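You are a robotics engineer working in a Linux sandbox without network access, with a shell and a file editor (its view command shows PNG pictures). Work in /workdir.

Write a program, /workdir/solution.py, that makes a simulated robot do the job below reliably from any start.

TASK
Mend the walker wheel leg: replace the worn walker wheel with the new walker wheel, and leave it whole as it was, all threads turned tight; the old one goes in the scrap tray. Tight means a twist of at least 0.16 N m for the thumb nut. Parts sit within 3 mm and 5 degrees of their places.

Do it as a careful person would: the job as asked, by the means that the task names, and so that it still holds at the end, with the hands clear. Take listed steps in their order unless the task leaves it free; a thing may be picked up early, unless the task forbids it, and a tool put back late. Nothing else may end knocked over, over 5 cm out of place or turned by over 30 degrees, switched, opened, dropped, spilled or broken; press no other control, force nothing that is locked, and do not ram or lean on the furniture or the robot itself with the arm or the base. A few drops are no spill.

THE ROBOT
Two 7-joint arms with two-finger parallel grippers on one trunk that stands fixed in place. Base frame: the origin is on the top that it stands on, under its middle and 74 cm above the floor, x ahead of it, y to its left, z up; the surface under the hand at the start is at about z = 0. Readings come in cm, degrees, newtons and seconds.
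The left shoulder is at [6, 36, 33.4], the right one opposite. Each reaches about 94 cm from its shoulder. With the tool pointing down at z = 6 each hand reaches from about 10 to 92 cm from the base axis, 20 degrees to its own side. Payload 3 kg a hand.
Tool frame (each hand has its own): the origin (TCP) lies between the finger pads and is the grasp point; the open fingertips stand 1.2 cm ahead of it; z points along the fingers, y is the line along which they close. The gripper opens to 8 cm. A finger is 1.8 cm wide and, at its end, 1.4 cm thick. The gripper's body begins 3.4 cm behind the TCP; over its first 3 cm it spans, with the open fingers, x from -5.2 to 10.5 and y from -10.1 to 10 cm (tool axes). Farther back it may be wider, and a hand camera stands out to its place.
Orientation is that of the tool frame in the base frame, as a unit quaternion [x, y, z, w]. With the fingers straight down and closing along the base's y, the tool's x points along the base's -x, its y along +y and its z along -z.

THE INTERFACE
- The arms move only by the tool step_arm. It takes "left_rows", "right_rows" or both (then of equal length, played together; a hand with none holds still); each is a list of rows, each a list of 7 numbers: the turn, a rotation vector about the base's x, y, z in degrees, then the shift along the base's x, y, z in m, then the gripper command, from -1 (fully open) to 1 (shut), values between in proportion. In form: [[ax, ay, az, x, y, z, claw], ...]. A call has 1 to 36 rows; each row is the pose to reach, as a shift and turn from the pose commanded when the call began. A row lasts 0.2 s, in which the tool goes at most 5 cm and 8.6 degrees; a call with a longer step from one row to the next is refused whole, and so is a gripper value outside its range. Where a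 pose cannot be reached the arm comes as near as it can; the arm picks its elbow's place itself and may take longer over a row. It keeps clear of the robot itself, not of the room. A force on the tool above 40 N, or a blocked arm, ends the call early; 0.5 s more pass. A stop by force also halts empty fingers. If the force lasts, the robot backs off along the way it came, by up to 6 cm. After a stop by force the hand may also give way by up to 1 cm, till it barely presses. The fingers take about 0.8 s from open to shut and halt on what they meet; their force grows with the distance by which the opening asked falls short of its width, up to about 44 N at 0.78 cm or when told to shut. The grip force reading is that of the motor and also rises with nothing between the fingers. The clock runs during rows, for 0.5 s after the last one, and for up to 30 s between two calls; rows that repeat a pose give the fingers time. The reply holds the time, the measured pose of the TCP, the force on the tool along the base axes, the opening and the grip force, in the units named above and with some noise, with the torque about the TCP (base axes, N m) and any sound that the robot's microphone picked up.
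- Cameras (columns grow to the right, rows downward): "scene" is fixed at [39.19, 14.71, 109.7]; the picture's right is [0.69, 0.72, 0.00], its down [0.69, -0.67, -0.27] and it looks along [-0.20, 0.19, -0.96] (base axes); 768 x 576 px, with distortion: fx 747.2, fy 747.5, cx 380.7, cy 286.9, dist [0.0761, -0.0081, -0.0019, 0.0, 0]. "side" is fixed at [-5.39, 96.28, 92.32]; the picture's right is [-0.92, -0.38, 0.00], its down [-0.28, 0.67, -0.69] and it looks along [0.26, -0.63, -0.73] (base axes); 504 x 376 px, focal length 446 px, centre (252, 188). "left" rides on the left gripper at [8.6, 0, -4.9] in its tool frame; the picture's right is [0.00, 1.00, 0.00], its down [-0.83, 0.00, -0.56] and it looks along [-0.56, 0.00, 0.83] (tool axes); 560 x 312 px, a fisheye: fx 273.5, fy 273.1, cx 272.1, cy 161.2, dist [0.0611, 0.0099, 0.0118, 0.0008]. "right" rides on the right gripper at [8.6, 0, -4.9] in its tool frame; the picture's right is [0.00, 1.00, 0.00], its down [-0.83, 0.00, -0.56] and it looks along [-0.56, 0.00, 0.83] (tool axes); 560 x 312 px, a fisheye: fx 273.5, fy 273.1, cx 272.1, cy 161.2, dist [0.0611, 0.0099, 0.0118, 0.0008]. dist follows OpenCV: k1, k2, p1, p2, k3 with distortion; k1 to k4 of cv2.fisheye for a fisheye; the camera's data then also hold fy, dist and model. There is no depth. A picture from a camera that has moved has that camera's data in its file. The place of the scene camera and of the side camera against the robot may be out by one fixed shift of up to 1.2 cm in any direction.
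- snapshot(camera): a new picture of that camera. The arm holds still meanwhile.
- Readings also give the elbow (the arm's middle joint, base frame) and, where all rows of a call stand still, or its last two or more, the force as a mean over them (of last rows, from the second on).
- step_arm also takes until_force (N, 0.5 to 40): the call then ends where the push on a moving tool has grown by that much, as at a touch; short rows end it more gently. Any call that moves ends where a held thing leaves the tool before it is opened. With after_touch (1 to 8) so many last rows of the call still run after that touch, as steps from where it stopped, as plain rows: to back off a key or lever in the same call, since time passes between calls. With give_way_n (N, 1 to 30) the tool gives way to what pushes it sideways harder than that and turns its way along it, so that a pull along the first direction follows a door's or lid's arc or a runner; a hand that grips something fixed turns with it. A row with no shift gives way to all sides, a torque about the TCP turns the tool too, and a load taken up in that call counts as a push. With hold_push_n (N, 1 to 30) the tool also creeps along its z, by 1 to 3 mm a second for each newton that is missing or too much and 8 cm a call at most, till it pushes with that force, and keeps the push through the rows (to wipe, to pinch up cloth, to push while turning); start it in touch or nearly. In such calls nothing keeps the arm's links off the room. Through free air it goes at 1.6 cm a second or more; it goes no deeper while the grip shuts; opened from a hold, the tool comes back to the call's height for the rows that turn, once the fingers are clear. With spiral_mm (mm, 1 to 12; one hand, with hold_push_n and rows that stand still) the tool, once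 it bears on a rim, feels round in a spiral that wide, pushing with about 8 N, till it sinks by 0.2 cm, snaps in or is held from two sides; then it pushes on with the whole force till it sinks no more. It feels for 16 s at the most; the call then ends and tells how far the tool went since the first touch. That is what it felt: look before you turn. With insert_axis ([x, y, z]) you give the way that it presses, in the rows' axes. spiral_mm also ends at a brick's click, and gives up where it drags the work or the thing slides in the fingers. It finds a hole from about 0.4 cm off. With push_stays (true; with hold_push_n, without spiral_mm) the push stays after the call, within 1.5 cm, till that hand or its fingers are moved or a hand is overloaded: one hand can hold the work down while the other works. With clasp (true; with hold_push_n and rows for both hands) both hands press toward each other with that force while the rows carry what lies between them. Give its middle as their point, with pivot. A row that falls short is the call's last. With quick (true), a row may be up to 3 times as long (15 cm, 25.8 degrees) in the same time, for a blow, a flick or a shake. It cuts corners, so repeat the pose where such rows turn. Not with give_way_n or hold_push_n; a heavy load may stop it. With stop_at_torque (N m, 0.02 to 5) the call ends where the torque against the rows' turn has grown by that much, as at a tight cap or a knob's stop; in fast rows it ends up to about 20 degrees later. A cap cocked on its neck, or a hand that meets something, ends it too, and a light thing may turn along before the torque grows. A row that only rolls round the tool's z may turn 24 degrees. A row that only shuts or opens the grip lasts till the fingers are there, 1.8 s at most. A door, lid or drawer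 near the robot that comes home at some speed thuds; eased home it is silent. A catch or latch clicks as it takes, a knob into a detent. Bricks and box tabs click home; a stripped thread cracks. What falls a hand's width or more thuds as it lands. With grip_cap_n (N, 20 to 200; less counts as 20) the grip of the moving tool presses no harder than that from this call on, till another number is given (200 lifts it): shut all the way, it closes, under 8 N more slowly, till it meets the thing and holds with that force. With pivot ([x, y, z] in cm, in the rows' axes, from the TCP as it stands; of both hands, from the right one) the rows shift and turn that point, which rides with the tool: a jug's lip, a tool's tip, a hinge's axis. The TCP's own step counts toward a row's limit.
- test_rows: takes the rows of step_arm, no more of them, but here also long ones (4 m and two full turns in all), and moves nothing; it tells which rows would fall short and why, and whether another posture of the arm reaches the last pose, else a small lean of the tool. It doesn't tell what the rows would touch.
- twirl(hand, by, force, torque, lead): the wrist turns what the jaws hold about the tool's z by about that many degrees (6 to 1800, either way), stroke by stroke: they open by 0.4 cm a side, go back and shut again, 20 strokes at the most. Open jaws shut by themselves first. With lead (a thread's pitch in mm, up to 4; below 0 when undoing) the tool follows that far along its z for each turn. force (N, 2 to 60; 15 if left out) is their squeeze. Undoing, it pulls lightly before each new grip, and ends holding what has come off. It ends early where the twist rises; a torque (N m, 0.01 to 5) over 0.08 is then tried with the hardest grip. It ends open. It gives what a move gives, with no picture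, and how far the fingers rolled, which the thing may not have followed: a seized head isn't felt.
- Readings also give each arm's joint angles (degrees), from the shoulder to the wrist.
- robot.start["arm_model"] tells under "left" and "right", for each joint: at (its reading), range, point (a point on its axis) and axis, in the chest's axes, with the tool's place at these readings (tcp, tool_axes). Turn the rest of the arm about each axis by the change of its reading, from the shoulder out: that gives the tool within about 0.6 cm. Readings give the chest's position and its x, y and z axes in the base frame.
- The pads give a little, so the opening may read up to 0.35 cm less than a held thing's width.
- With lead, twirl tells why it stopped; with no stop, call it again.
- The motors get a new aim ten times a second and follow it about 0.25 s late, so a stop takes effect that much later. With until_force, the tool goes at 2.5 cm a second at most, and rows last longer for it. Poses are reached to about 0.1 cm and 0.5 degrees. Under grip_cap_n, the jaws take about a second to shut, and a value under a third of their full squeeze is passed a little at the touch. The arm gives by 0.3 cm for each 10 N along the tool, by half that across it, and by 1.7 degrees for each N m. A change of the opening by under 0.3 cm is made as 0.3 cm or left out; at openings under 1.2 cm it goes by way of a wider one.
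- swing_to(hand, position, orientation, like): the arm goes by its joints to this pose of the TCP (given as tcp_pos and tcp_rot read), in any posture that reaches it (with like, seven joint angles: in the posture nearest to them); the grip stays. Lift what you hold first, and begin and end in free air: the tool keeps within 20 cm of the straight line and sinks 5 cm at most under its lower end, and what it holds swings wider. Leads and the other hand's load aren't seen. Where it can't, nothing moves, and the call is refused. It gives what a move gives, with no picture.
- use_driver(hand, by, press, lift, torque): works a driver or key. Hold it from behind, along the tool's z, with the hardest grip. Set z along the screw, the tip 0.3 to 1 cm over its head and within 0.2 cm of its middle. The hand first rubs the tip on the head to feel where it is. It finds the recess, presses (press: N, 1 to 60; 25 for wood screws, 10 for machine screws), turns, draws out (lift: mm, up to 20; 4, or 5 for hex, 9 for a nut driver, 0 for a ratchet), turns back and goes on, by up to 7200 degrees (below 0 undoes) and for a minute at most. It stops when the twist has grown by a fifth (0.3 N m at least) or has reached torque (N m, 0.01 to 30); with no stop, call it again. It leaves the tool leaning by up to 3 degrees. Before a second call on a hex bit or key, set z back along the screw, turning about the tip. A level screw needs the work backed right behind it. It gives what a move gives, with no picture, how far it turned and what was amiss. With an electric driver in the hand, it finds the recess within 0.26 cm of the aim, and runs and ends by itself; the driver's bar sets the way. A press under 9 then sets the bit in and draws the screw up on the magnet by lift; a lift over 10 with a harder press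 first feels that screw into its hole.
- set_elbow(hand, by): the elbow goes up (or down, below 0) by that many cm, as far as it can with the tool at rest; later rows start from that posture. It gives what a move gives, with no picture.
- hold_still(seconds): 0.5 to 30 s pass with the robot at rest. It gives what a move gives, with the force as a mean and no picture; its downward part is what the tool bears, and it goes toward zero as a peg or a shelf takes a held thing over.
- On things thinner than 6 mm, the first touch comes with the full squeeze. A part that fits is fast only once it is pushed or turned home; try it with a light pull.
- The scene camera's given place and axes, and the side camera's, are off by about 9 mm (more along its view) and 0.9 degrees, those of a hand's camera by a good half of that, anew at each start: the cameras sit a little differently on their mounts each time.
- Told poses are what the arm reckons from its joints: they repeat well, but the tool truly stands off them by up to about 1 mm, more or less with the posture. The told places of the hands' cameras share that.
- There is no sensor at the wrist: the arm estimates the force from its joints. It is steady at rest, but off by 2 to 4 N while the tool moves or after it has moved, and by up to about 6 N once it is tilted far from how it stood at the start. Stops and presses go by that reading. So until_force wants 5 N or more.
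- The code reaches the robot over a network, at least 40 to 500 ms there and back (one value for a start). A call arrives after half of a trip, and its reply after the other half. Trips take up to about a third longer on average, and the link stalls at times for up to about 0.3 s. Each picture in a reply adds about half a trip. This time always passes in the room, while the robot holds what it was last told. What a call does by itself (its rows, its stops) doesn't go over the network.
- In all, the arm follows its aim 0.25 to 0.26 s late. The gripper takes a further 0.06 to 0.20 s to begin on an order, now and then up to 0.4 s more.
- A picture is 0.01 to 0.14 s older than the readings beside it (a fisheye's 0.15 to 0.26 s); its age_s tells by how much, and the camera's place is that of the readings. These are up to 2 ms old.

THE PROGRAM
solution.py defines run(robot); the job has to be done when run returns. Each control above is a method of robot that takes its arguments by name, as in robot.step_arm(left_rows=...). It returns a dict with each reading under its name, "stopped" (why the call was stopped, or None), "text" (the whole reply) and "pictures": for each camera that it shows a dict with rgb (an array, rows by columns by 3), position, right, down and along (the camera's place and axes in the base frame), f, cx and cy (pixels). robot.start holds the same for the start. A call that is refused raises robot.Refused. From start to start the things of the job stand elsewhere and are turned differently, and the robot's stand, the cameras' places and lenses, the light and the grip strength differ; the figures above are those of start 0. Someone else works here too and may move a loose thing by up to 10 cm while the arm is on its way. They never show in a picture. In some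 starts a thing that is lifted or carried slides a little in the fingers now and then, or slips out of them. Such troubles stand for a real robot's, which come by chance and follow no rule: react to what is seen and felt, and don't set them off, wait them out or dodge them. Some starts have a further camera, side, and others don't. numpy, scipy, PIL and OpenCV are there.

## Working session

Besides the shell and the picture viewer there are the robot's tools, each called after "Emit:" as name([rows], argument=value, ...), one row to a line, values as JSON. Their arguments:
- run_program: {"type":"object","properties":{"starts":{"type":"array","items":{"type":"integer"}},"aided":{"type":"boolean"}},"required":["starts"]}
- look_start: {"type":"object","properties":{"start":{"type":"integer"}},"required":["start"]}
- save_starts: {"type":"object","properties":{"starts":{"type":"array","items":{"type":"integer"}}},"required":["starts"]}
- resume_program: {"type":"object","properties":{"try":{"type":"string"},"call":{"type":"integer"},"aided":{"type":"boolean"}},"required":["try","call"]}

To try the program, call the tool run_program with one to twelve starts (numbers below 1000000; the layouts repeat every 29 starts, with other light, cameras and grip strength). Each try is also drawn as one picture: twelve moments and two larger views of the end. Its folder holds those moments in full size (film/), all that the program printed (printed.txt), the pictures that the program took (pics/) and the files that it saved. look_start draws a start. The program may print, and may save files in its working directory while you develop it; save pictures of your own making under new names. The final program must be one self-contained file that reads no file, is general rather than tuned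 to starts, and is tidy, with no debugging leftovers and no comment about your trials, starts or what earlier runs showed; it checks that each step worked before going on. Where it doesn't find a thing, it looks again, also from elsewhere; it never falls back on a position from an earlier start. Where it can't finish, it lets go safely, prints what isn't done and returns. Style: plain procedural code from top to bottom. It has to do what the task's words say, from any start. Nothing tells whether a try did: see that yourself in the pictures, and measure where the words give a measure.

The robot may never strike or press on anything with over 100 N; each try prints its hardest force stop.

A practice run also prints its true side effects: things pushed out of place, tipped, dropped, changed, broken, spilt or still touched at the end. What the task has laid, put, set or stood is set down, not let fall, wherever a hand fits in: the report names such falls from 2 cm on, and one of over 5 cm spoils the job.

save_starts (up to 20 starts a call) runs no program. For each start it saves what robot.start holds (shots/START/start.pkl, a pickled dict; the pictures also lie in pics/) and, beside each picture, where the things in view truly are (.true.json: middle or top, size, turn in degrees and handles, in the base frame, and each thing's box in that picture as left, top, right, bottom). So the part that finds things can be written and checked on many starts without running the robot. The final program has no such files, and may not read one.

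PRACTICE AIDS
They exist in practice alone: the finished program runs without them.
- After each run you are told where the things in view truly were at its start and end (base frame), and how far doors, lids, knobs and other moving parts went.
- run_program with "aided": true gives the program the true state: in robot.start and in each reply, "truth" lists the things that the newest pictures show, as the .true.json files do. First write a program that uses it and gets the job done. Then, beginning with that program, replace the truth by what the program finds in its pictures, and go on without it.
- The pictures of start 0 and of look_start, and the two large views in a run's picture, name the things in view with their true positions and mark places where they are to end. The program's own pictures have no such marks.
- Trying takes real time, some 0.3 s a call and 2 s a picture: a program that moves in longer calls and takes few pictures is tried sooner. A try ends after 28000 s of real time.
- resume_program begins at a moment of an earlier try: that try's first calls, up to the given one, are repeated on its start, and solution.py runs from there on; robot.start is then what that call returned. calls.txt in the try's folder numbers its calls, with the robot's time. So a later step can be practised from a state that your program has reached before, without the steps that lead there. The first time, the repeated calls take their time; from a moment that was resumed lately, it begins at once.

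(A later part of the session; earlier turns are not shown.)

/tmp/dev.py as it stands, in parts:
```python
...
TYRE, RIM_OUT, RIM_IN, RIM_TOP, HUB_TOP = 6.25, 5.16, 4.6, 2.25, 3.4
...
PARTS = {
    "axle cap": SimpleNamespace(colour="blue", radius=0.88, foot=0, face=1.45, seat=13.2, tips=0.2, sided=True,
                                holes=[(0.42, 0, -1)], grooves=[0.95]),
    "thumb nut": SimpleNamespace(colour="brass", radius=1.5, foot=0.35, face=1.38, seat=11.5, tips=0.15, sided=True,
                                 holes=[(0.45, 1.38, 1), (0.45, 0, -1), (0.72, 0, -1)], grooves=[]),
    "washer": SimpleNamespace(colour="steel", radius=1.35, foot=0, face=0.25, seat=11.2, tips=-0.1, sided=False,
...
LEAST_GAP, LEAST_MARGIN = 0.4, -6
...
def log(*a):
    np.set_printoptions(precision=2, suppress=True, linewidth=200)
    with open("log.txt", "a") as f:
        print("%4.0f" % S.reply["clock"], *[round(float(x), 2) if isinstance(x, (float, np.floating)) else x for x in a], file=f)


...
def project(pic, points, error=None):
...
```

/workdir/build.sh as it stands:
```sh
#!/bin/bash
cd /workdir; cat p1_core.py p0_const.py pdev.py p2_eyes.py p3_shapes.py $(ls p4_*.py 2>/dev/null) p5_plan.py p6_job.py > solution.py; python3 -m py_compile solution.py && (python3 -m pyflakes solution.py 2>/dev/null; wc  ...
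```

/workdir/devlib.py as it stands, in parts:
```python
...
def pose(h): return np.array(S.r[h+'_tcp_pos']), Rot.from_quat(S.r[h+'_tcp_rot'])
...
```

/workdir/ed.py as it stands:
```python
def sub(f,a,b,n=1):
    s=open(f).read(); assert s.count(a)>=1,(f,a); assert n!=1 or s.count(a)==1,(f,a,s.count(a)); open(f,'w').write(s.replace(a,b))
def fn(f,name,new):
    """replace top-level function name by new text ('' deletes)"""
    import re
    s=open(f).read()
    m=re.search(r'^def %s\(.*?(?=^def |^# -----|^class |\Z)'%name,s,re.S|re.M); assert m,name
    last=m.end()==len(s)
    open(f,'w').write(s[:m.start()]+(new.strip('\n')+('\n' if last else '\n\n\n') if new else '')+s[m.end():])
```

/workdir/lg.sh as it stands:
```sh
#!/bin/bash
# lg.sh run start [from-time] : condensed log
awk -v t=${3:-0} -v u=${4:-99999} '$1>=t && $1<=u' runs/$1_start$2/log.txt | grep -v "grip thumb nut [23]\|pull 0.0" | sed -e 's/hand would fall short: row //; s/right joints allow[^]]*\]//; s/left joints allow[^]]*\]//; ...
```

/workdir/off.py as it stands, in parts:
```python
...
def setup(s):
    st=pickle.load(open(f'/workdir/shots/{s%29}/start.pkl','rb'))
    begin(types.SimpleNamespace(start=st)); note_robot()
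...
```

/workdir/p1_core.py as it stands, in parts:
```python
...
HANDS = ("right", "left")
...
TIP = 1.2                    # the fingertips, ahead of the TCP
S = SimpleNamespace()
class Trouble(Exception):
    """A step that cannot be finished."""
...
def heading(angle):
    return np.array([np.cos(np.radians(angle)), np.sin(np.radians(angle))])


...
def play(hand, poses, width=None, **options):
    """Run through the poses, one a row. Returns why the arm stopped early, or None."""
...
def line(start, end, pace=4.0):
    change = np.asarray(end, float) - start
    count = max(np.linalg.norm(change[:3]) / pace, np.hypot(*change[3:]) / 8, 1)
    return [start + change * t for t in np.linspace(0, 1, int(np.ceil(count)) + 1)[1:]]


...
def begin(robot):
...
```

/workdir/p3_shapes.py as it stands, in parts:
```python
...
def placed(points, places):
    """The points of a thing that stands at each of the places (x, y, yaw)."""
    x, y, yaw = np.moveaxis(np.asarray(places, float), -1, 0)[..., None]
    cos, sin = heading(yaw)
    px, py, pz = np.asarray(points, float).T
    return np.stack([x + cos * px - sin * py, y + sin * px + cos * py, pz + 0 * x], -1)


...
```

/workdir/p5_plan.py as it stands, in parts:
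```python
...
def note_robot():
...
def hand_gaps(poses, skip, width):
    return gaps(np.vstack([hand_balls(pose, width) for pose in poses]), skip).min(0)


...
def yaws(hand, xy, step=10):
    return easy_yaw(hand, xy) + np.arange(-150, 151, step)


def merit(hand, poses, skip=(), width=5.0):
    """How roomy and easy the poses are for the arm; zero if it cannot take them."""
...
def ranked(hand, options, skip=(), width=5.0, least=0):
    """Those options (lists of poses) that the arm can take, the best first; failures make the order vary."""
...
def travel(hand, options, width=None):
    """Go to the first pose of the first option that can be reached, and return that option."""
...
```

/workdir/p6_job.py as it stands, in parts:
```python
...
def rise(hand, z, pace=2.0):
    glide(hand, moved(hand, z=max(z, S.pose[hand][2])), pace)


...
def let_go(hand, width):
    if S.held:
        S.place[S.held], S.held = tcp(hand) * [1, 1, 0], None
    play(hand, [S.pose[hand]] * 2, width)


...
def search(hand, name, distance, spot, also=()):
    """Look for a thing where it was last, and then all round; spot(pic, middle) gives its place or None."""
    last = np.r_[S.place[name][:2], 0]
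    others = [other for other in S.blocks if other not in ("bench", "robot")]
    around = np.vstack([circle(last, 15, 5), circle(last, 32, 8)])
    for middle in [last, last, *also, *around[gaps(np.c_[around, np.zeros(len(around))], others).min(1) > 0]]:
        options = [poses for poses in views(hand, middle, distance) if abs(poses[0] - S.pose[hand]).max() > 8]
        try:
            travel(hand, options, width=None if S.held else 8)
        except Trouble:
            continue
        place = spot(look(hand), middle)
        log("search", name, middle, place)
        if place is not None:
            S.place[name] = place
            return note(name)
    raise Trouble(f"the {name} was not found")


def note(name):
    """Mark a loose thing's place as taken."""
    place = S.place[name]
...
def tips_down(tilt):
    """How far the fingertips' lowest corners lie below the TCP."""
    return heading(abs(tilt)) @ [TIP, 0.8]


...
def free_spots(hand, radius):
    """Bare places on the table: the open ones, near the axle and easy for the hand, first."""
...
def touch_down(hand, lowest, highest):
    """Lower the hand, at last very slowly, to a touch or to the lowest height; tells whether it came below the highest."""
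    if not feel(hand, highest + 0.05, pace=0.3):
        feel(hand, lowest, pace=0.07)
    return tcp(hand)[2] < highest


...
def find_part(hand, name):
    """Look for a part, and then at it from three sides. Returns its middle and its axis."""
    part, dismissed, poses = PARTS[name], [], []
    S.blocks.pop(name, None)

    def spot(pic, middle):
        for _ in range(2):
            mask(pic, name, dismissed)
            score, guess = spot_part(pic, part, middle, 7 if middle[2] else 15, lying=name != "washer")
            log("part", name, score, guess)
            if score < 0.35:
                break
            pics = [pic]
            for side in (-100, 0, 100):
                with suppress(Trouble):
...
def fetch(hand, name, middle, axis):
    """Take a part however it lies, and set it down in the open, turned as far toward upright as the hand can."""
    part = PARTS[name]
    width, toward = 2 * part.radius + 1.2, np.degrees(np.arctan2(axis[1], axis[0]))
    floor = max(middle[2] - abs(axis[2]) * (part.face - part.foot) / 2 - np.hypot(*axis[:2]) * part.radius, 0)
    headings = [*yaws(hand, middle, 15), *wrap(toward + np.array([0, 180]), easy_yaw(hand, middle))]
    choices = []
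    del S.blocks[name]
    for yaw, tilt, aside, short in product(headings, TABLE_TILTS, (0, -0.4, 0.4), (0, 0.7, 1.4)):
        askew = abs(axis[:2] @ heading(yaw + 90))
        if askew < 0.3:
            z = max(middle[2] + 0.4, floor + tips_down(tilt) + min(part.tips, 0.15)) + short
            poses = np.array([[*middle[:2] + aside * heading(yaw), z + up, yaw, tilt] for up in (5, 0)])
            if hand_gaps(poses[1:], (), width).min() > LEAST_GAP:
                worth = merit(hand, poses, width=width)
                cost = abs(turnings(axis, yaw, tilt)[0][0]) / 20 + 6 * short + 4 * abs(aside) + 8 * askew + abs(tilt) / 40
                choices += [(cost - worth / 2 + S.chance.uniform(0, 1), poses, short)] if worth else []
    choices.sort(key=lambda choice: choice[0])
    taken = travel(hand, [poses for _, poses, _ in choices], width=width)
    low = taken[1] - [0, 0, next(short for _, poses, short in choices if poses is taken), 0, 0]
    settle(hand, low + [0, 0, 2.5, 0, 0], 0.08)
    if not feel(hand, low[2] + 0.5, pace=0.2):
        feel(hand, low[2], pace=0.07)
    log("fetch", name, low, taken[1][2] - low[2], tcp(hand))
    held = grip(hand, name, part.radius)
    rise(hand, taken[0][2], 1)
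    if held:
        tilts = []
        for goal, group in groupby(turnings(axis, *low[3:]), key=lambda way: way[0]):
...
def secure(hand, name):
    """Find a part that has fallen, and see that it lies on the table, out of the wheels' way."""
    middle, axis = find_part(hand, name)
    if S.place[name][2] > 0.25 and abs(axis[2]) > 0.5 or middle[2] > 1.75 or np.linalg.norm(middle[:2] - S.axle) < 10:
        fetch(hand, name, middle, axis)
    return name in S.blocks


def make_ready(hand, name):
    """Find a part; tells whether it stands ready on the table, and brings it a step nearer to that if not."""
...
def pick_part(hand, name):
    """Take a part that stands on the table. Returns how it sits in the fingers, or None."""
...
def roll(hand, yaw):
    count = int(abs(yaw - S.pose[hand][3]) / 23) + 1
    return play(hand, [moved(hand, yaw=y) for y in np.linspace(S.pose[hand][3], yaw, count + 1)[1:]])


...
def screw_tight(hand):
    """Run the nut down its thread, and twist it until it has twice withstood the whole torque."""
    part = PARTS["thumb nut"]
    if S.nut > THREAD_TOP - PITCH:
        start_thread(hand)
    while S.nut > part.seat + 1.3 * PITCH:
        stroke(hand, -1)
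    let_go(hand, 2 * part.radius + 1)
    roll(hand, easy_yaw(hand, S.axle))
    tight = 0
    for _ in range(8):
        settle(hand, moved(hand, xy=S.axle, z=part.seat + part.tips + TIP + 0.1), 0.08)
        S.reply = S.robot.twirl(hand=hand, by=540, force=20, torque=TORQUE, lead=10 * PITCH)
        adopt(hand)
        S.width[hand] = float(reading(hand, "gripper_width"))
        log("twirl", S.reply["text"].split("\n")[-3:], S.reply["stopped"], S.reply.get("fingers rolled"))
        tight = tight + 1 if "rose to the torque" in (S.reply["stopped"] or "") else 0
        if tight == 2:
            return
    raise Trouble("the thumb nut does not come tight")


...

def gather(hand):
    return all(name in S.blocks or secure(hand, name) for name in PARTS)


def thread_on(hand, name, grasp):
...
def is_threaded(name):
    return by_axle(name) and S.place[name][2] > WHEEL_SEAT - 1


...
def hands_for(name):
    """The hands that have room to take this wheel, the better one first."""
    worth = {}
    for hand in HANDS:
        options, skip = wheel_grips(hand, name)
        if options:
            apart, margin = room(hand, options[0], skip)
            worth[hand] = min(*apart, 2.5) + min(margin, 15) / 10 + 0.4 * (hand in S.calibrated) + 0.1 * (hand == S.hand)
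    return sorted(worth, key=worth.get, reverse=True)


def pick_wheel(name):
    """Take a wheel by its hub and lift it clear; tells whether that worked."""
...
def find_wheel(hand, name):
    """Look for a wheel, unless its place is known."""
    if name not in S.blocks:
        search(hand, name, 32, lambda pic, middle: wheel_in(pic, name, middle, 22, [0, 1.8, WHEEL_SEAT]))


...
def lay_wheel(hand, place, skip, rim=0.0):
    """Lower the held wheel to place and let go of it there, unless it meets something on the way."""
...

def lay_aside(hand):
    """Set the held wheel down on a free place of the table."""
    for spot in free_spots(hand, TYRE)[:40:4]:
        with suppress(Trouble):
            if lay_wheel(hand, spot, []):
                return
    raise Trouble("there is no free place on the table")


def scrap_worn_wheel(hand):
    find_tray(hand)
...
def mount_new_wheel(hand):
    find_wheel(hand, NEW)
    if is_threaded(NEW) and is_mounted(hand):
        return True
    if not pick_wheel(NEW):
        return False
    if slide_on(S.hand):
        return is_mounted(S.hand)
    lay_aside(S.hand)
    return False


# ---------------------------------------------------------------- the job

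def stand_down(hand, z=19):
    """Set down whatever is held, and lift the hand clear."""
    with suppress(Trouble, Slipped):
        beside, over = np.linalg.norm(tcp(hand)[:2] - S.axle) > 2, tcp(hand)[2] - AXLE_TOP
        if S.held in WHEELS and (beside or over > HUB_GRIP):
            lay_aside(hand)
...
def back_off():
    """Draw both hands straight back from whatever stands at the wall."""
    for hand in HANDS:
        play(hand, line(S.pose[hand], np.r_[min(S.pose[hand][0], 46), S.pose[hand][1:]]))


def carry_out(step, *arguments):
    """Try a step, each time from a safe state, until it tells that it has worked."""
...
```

View /workdir/runs/051_start227/film.png

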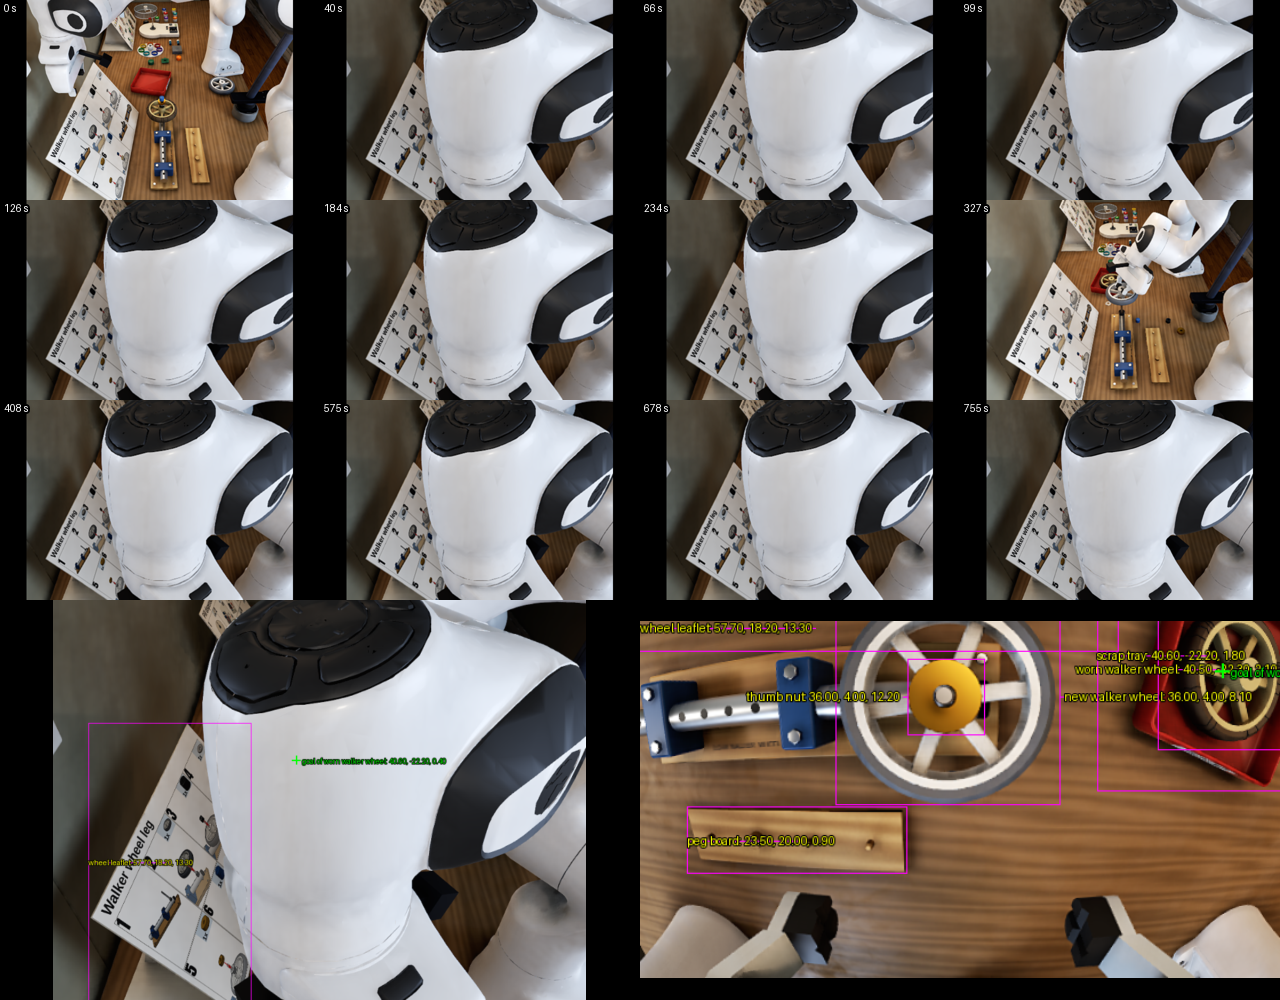

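```bash
cd /workdir && rm -rf bak9 && mkdir bak9 && cp p?_*.py bak9/ && cat > /tmp/e1.py <<'EOF'
import sys; sys.path.insert(0,'/workdir')
from ed import *
f='p6_job.py'
sub(f,'''    choices = []
    del S.blocks[name]
    for yaw, tilt''','''    choices = []
    for yaw, tilt''')
sub(f,'''            if hand_gaps(poses[1:], (), width).min() > LEAST_GAP:
                worth = merit(hand, poses, width=width)''','''            if hand_gaps(poses[1:], [name], width).min() > LEAST_GAP:
                worth = merit(hand, poses, [name], width)''')
sub(f,'''    taken = travel(hand, [poses for _, poses, _ in choices], width=width)
''','''    taken = travel(hand, [poses for _, poses, _ in choices], width=width)
    del S.blocks[name]
''')
fn(f,'gather','''
def gather(hand):
    return all(name in S.ready or secure(hand, name) for name in PARTS)
''')
sub(f,'''        if tight == 2:
            return
''','''        if tight == 2:
            S.nut = part.seat
            return
''')
sub(f,'''        note(name)
    return True


def calibrate''','''        note(name)
    S.wheel_home = S.place[NEW]
    return True


def calibrate''')
fn(f,'lay_aside','''
def lay_aside(hand):
    """Set the held wheel down on a free place of the table, well away from the axle if there is one."""
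    spots = [S.wheel_home, *free_spots(hand, TYRE)[:60:4]]
    for spot in sorted(spots, key=lambda spot: np.linalg.norm(spot[:2] - S.axle) < 19):
        with suppress(Trouble):
            if lay_wheel(hand, spot * [1, 1, 0], []):
                return
    raise Trouble("there is no free place on the table")
''')
sub(f,'''    lay_aside(S.hand)
    return False

''','''    lay_aside(S.hand)
    return False


def unmount_new_wheel(hand):
    find_wheel(hand, NEW)
    if is_threaded(NEW) and pick_wheel(NEW):
        lay_aside(S.hand)
    return NEW in S.blocks and not is_threaded(NEW)

''')
fn(f,'run','''
def work_through(steps):
    """Carry out the steps and strike them off the list. Returns the trouble that one of them ends in, or None."""
    try:
        while steps:
            carry_out(*steps[0][1:])
            steps.pop(0)
    except (Trouble, S.robot.Refused) as trouble:
        stand_down(S.hand)
        return trouble
    return None


def may_lie_under_wheel(name):
    return name not in S.blocks or np.linalg.norm(S.place[name][:2] - S.axle) < 11


def run(robot):
    begin(robot)
    note_robot()
    back_off()
    removal = [(f"take the {name} off", take_off, name) for name in PARTS]
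    assembly = [("gather the small parts", gather), ("put the new wheel on", mount_new_wheel),
                *[(f"put the {name} on", put_on, name) for name in reversed(PARTS)]]
    steps = [("find the things", survey), *removal, ("put the worn wheel in the tray", scrap_worn_wheel), *assembly]
    trouble = work_through(steps)
    if trouble and steps[0][1] is put_on and may_lie_under_wheel(steps[0][2]):
        log("UNDO", trouble)
        steps = [*removal, ("take the new wheel off again", unmount_new_wheel), *assembly]
        trouble = work_through(steps)
    if trouble:
        print(f"Stopped: {trouble}. Not done:", ", ".join(step[0] for step in steps))
    else:
        stand_down(S.hand, 28)
        print("Done.")
''')
sub(f,'''    for hand in HANDS:
        play(hand, line(S.pose[hand], np.r_[min(S.pose[hand][0], 46), S.pose[hand][1:]]))''','''    for hand in HANDS:
        with suppress(S.robot.Refused):
            play(hand, line(S.pose[hand], np.r_[min(S.pose[hand][0], 46), S.pose[hand][1:]]))''')
EOF
python3 /tmp/e1.py && ./build.sh && grep -n "S.ready" p6_job.py
```

```text
1662 solution.py
379:    S.ready.discard(name)
515:        S.ready.add(name)
527:    return all(name in S.ready or secure(hand, name) for name in PARTS)
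571:        grasp = pick_part(hand, name) if name in S.ready or make_ready(hand, name) else None
```

```bash
cd /workdir && python3 - <<'EOF'
from ed import *
sub('p6_job.py','''    S.blocks.pop(name, None)

    def spot''','''    S.blocks.pop(name, None)
    S.ready.discard(name)

    def spot''')
EOF
cat > probe_under.py <<'EOF'


_gather = gather
def gather(hand):
    if not getattr(S, "planted", False):
        _gather(hand)
        S.planted = True
        seed = int(S.robot.start["pictures"]["scene"]["rgb"].astype(int).sum())
        name = list(PARTS)[seed % 4]
        old = S.place[name].copy()
        while not pick_part(hand, name):
            make_ready(hand, name)
        width = 2 * PARTS[name].radius + 1.6
        angles = [180, 200, 225, 250, 270]
        angles = angles[seed // 4 % 5:] + angles[:seed // 4 % 5]
        for r, a in product((7.0, 7.3, 7.6), angles):
            spot = S.axle + r * heading(a)
            options = ranked(hand, [[[*spot, z, yaw, 0] for z in (7.5, TIP)] for yaw in yaws(hand, spot, 15)], (), width)
            if options:
                break
        travel(hand, options)
        touch_down(hand, tips_down(0) + 0.1, TIP + PARTS[name].tips + 0.5)
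        let_go(hand, width)
        rise(hand, 19)
        log("PLANTED", name, r, a, spot, "believed", old)
        S.place[name] = old
        note(name)
        S.ready.add(name)
        return True
    return _gather(hand)
EOF
./build.sh
```

```text
1663 solution.py
```

Emit:
run_program(starts=[227])

```text
start 227: the program ran to its end; ended at 436 s after 256 calls; force stops 0; side effects: none; picture: runs/052_start227/film.png
truly, at the start (base frame, cm): new walker wheel middle [5.9, -18.8, 1.7], turned 86.0 degrees; spacer bush middle [36.0, 4.0, 10.5], turned -90.0 degrees; axle washer middle [36.0, 4.0, 11.3], turned -90.0 degrees; thumb nut middle [36.0, 4.0, 12.2], turned -90.0 degrees; axle cap middle [36.0, 4.0, 14.1], turned -90.0 degrees; worn walker wheel middle [36.0, 4.0, 8.1], turned -90.0 degrees; scrap top [40.6, -22.2, 0.4], turned -105.0 degrees; wheel leaflet middle [57.7, 18.2, 13.3], turned -95.0 degrees; scrap tray middle [40.6, -22.2, 1.8], turned -105.0 degrees; knurled knob middle [41.0, -41.0, 1.0], turned -90.0 degrees; window lid middle [33.0, -42.5, 1.2], turned -90.0 degrees
truly, at the end (base frame, cm): new walker wheel middle [5.9, -18.8, 1.7], turned 86.0 degrees; spacer bush middle [35.5, -1.6, 0.7], turned -141.0 degrees; axle washer middle [12.1, 14.0, 0.1], turned -61.0 degrees; thumb nut middle [14.1, 4.0, 0.7], turned 142.0 degrees; axle cap middle [21.7, -0.6, 0.9], turned -113.0 degrees; worn walker wheel middle [40.7, -22.3, 2.1], turned -92.0 degrees; scrap top [40.6, -22.2, 0.4], turned -105.0 degrees; scrap tray middle [40.6, -22.2, 1.8], turned -105.0 degrees; peg board middle [23.5, 20.0, 0.9], turned -90.0 degrees; wheel leaflet middle [57.7, 18.2, 13.3], turned -95.0 degrees; knurled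 knob middle [41.0, -41.0, 1.0], turned -90.0 degrees; window lid middle [33.0, -42.5, 1.2], turned -90.0 degrees
Stopped: the right arm finds no clear way. Not done: gather the small parts, put the new wheel on, put the spacer on, put the washer on, put the thumb nut on, put the axle cap on
```

```bash
cd /workdir && W=190 ./lg.sh 052 227 | tail -70
```

```text
 14 survey 0.88 [36.25 4.25 8.65] 0.61 [36.25 4.25 89.8 ] 0.75 [58.3 18.39 86.1 ]
 28 mount right [-0.05 0.43 0.06 0.87 0.07 -0.88 36.06 4.06] 0.24 [0.88 0.83 0.86 0.96 0.9 ]
 28 wheel new wheel 0.23 [38.46 -4.34 2.25]
 28 wheel new wheel 0.94 [ 5.86 -18.74 2.25]
 28 wheel new wheel 0.25 [ 33.26 -34.74 2.25]
 28 tray 0.79 [ 40.66 -22.3 75. ]
 38 grip axle cap 1.73 [35.97 4.06 14.52]
 40 STOP None ["", 'heard: pop'] [36.12 4. 16.57] 1.73
 48 STOP stopped in row 16 (right hand): the held thing left the tool; [""] [20.14 0.03 3. ] 0.0
 48 SLIP axle cap [20.14 0.03 3. ]
 53 part axle cap 0.66 [21.65 -0.54 0.72]
 62 pose axle cap 0.63 [21.6 -0.52 0.92] [ 0.92 -0.39 0.07] 4
 62 search axle cap [20.14 0.03 0. ] [21.6 -0.52 0.19]
 177 pull 0.36
 192 parked thumb nut [14.09 4.03 1.25] [213.46 0. ] 7 0
 203 grip washer 2.66 [36.06 4.06 12.32]
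 218 parked washer [12.06 14.07 1.33] [128.07 0. ] 7 0
 226 swing [ 40.4 -32. 4. 142.5 2.2 69.5 -2. ] None
 235 grip spacer 1.89 [36.07 4.05 11.26]
 243 STOP stopped in row 8 (right hand): the held thing left the tool; ["", 'heard: thud'] [41. -7.16 9.35] 0.0
 243 SLIP spacer [41. -7.16 9.35]
 248 part spacer 0.84 [35.58 -1.56 0.7 ]
 259 pose spacer 0.83 [35.58 -1.52 0.53] [-0.03 0.08 1. ] 4
 259 search spacer [41. -7.16 0. ] [35.58 -1.52 -0.17]
 270 tray 0.98 [ 40.66 -22.3 -15. ]
 270 search tray [ 40.66 -22.3 0. ] [ 40.66 -22.3 -15. ]
 274 wheel worn wheel 0.94 [36.06 4.06 8.65]
 274 fit worn wheel [36.1 4.04 8.66 -0.62 -0.18] right [36.06 4.06 19.15 88.09 34. ] [36.06 4.06 10.15 88.09 34. ]
 282 grip worn wheel 2.95 [36.06 4.12 10.14]
 289 held wheel 0.57 [ 0.01 -0.04 -0.02 1.16 0.05]
 296 laid [ 40.72 -22.23 0.37] [ 40.66 -22.3 0.4 ]
 299 wheel worn wheel 0.93 [ 40.66 -22.3 2.65]
 299 in tray [ 40.66 -22.3 0.4 ] [ 40.66 -22.14 75. ]
 302 part axle cap 0.68 [21.7 -0.58 0.72]
 310 pose axle cap 0.59 [21.6 -0.55 0.89] [ 0.92 -0.38 0.07] 4
 310 search axle cap [21.6 -0.52 0. ] [21.6 -0.55 0.16]
 318 part spacer 0.84 [35.49 -1.6 0.7 ]
 335 pose spacer 0.82 [35.6 -1.58 0.67] [-0.03 0.09 1. ] 4
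 335 search spacer [35.58 -1.52 0. ] [35.6 -1.58 -0.03]
 335 TROUBLE the right arm finds no clear way
 346 part axle cap 0.7 [21.65 -0.49 0.72]
 357 pose axle cap 0.57 [21.6 -0.42 0.87] [ 0.93 -0.37 -0.02] 4
 357 search axle cap [21.6 -0.55 0. ] [21.6 -0.42 0.14]
 364 part spacer 0.85 [35.48 -1.55 0.7 ]
 382 pose spacer 0.82 [35.57 -1.53 0.62] [ 0.05 -0.05 -1. ] 4
 382 search spacer [35.6 -1.58 0. ] [35.57 -1.53 -0.08]
 382 TROUBLE the right arm finds no clear way
 392 part axle cap 0.75 [21.65 -0.54 0.72]
 405 pose axle cap 0.56 [21.56 -0.42 0.95] [ 0.92 -0.39 -0.03] 4
 405 search axle cap [21.6 -0.42 0. ] [21.56 -0.42 0.22]
 411 part spacer 0.83 [35.61 -1.49 0.7 ]
 429 pose spacer 0.79 [35.61 -1.56 0.72] [-0.06 0.05 1. ] 4
 429 search spacer [35.57 -1.53 0. ] [35.61 -1.56 0.02]
 429 TROUBLE the right arm finds no clear way
```

View /workdir/runs/052_start227/film.png

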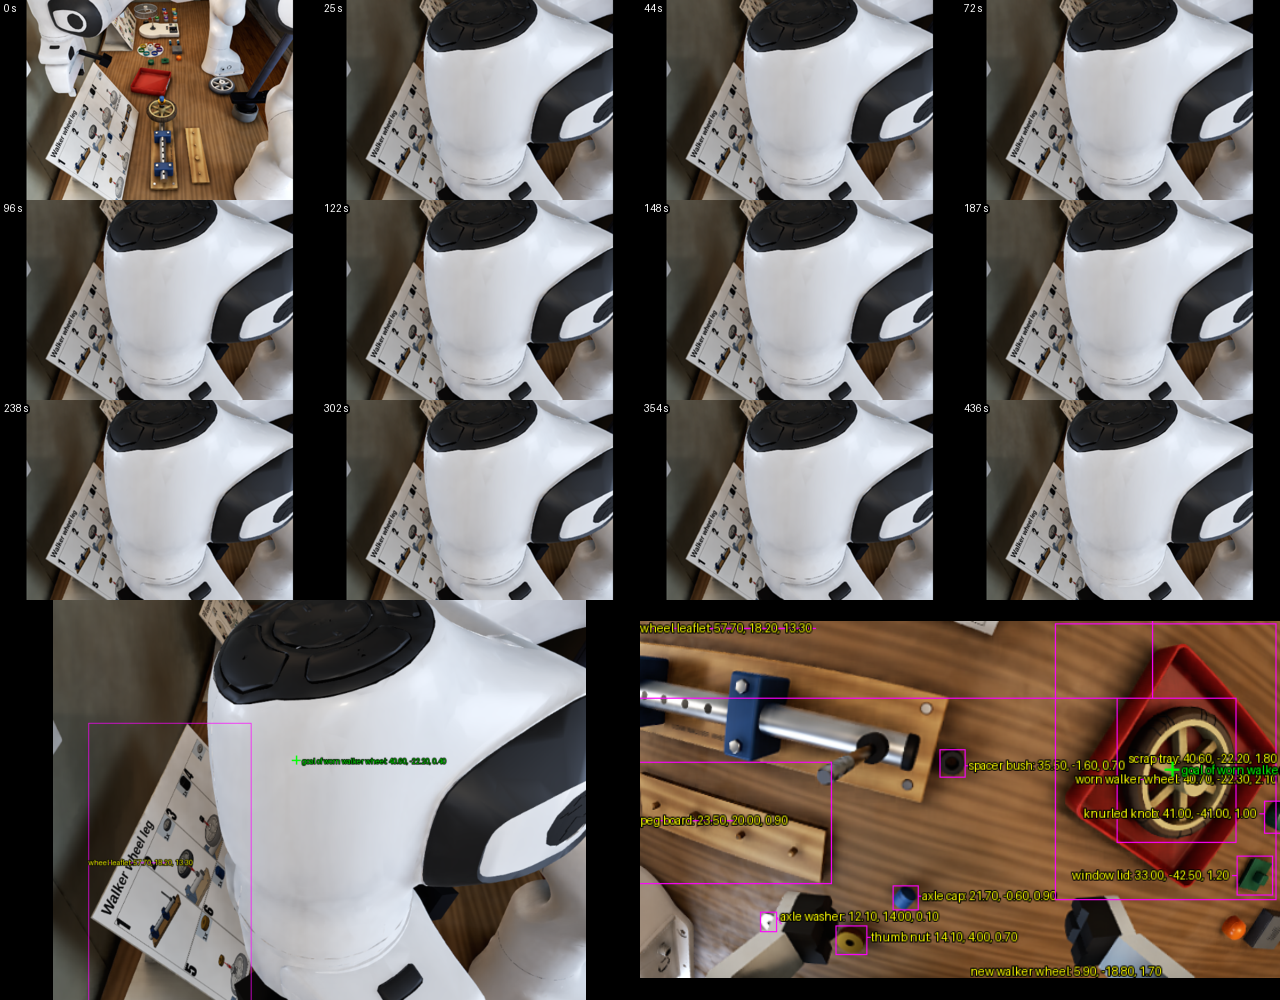

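```bash
cd /workdir && cat off.py; ls runs/052_start227/pics | tail -40; cat runs/052_start227/pics/$(ls runs/052_start227/pics | grep json | tail -1); cat p3_shapes.py | sed -n 1,100p
```

```text
import pickle,types,time,numpy as np
import solution as M
from solution import *
np.set_printoptions(precision=2,suppress=True,linewidth=200)
M.log=print
def setup(s):
    st=pickle.load(open(f'/workdir/shots/{s%29}/start.pkl','rb'))
    begin(types.SimpleNamespace(start=st)); note_robot()
def which(hand,pose,width=5):
    b=hand_balls(np.array(pose,float),width)
    out={}
    for k in S.blocks:
        g=gaps(b,[n for n in S.blocks if n!=k]); out[k]=(round(g.min(),1),int(g.argmin()))
    return out,round(posture(hand,np.array(pose,float))[1],1)
231_right.json
231_right.png
234_right.json
234_right.png
237_right.json
237_right.png
241_right.json
241_right.png
245_right.json
245_right.png
248_right.json
248_right.png
252_right.json
252_right.png
255_right.json
255_right.png
258_right.json
258_right.png
262_right.json
262_right.png
265_right.json
265_right.png
268_right.json
268_right.png
272_right.json
272_right.png
276_right.json
276_right.png
279_right.json
279_right.png
282_right.json
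282_right.png
285_right.json
285_right.png
289_right.json
289_right.png
292_right.json
292_right.png
295_right.json
295_right.png
{"position": [40.36, -0.33, 14.81], "right": [0.2486, -0.9686, -0.0004], "down": [-0.9157, -0.2351, 0.3259], "along": [-0.3157, -0.0807, -0.9454], "f": 273.5, "cx": 272.1, "cy": 161.2, "fy": 273.1, "dist": [0.0611, 0.0099, 0.0118, 0.0008], "model": "fisheye", "age_s": 0.166}
# ---------------------------------------------------------------- seeing by colour

def tints(pic):
    """How much more red, blue and light each pixel has than the wood of the table."""
    red, green, blue = np.log(pic["rgb"].astype(np.float32) + 8).transpose(2, 0, 1)
    red, blue = red - green, blue - green
    wood = (red > 0.08) & (blue < -0.15) & (red + blue < 0.1)
    return [layer - np.median(layer[wood] if wood.any() else layer) for layer in (red, blue, green)]


def ramp(value, low, high):
    return np.clip((value - low) / (high - low), 0, 1)


def colour(pic, name):
    """How well each pixel fits the named colour, from 0 to 1."""
    red, blue, light = tints(pic)
    if name == "red":
        return ramp(red + blue, 0.1, 0.3) * ramp(red, -0.12, -0.02)
    if name == "blue":
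        return ramp(blue - red, 0.7, 0.95)
    if name == "white":
        return ramp(blue - red, 0.3, 0.5) * ramp(light, -0.3, 0)
    if name == "black":
        return ramp(light, -0.3, -0.8) * ramp(blue - red + light / 4, 0.85, 0.6) * ramp(blue - red, -0.1, 0.15)
    if name == "steel":
        return ramp(blue - red, 0, 0.3)
    if name == "brass":
        return np.maximum(ramp(blue, 0, -0.25), ramp(light, 0.3, 0.5))
    return ramp(np.hypot(red, blue), 0.3, 0.18) * ramp(light, -1.3, -0.9)


def lattice(*ticks):
    return np.stack(np.meshgrid(*ticks, indexing="ij"), -1).reshape(-1, len(ticks))


def placed(points, places):
    """The points of a thing that stands at each of the places (x, y, yaw)."""
    x, y, yaw = np.moveaxis(np.asarray(places, float), -1, 0)[..., None]
    cos, sin = heading(yaw)
    px, py, pz = np.asarray(points, float).T
    return np.stack([x + cos * px - sin * py, y + sin * px + cos * py, pz + 0 * x], -1)


def sample(pic, image, pixels):
    """The image at these pixels, and zero outside of it."""
    seen = inside(pic, pixels)
    u, v = np.moveaxis(np.rint(pixels).astype(int) * seen[..., None], -1, 0)
    return image[v, u] * seen


def match(pics, name, solids, places, steps):
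    """How well, and at which place, convex solids best cover the named colour."""
    images = [((colour(pic, name) - 0.4) * pic.get("open", 1))[::2, ::2].astype(np.float32) for pic in pics]
    solids = [np.unique((solid[:, None] + solid).reshape(-1, 3) / 2, axis=0) for solid in solids]

    def cover(place):
        gain = area = 0
        for pic, image in zip(pics, images):
            mask = np.zeros(image.shape, np.uint8)
            for solid in solids:
                outline = cv2.convexHull(np.int32(project(pic, placed(solid, place)) * 8))
                cv2.fillConvexPoly(mask, outline, 1, shift=4)
            count = cv2.countNonZero(mask)
            gain, area = gain + cv2.mean(image, mask)[0] * count, area + count
        return gain, gain / (0.6 * area + 20)

    for shrink in (0.6, 0.6, 0.3, 0.3, 0.15, 0.08, 0.04, 0):
        gains, fits = np.array([cover(place) for place in places]).T
        best = places[gains.argmax()]
        places = np.unique(best + lattice(*[[-1, 0, 1]] * 3) * steps * shrink, axis=0)
    return fits[gains.argmax()], best


def spot_tray(pics, middle, half):
    box = lattice([-TRAY_HALF, TRAY_HALF], [-TRAY_HALF, TRAY_HALF], [0, TRAY_TOP])
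    ticks = np.arange(-half, half + 1, 4)
    return match(pics, "red", [box], lattice(middle[0] + ticks, middle[1] + ticks, [0, 30, 60]), [4, 4, 25])


def spot_jig(pic, axle):
    """The axle's place and the way that the leg points from it, by the two blue clamps."""
    clamps = [lattice([x - 1.2, x + 1.2], [-3, 3], [2, CLAMP_TOP]) for x in CLAMPS]
    return match([pic], "blue", clamps, lattice([axle[0]], [axle[1]], np.arange(0, 360, 4)), [0, 0, 4])


def spot_leaflet(pics, jig):
    """The leaflet that stands beside the jig."""
    half_length, half_depth, ridge, top = LEAFLET
    ends = [-half_length, half_length]
    tent = np.vstack([lattice(ends, [-half_depth, half_depth], [0]), lattice(ends, [ridge], [top])])
    near = lattice(np.arange(0, 33, 3), np.arange(-32, -14, 2), np.arange(-15, 16, 5))
    return match(pics, "white", [tent], np.c_[placed(near, jig)[:, :2], jig[2] + near[:, 2]], [3, 3, 5])
```

```bash
cd /workdir && cat > t39.py <<'EOF'
import json,glob,sys
from off import *
from PIL import Image
setup(227); S.mount['right']=np.array([-0.05,0.43,0.06,0.87,0.07,-0.88])
jig=np.array([36.03,4.03,90.0])
def load(f):
    p=json.load(open(f)); p['rgb']=np.array(Image.open(f.replace('.json','.png')).convert('RGB')); p['hand']='right'; p['position']=np.array(p['position']); return p
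fs=sorted(glob.glob('runs/052_start227/pics/*_right.json'))[-12:]
out=[]
def poly(im,pic,pts,col,k=2):
    pts=np.array(pts,float); dense=np.vstack([np.linspace(a,b,12) for a,b in zip(pts,np.roll(pts,-1,0))])
    cv2.polylines(im,[np.int32((project(pic,placed(dense,jig))+0.5)*k*16)],True,col,1,cv2.LINE_AA,4)
for f in fs:
    p=load(f); im=cv2.resize(p['rgb'],None,fx=2,fy=2,interpolation=cv2.INTER_CUBIC)
    poly(im,p,[[-4.5,-4.5,1.2],[-4.5,4.5,1.2],[28.5,4.5,1.2],[28.5,-4.5,1.2]],(0,255,0))
    poly(im,p,[[-4.5,-4.5,0],[-4.5,4.5,0],[28.5,4.5,0],[28.5,-4.5,0]],(0,255,255))
    cv2.putText(im,f[-14:-11]+str(p['position'].round()),(5,20),0,0.6,(255,255,0),2)
    out.append(im)
sel=[out[i] for i in map(int,sys.argv[1:])]
Image.fromarray(np.vstack([np.hstack(sel[i:i+2]) for i in range(0,len(sel),2)])).save('m.png')
EOF
python3 t39.py 0 1 2 3 8 9
```

```text
(no output)
```

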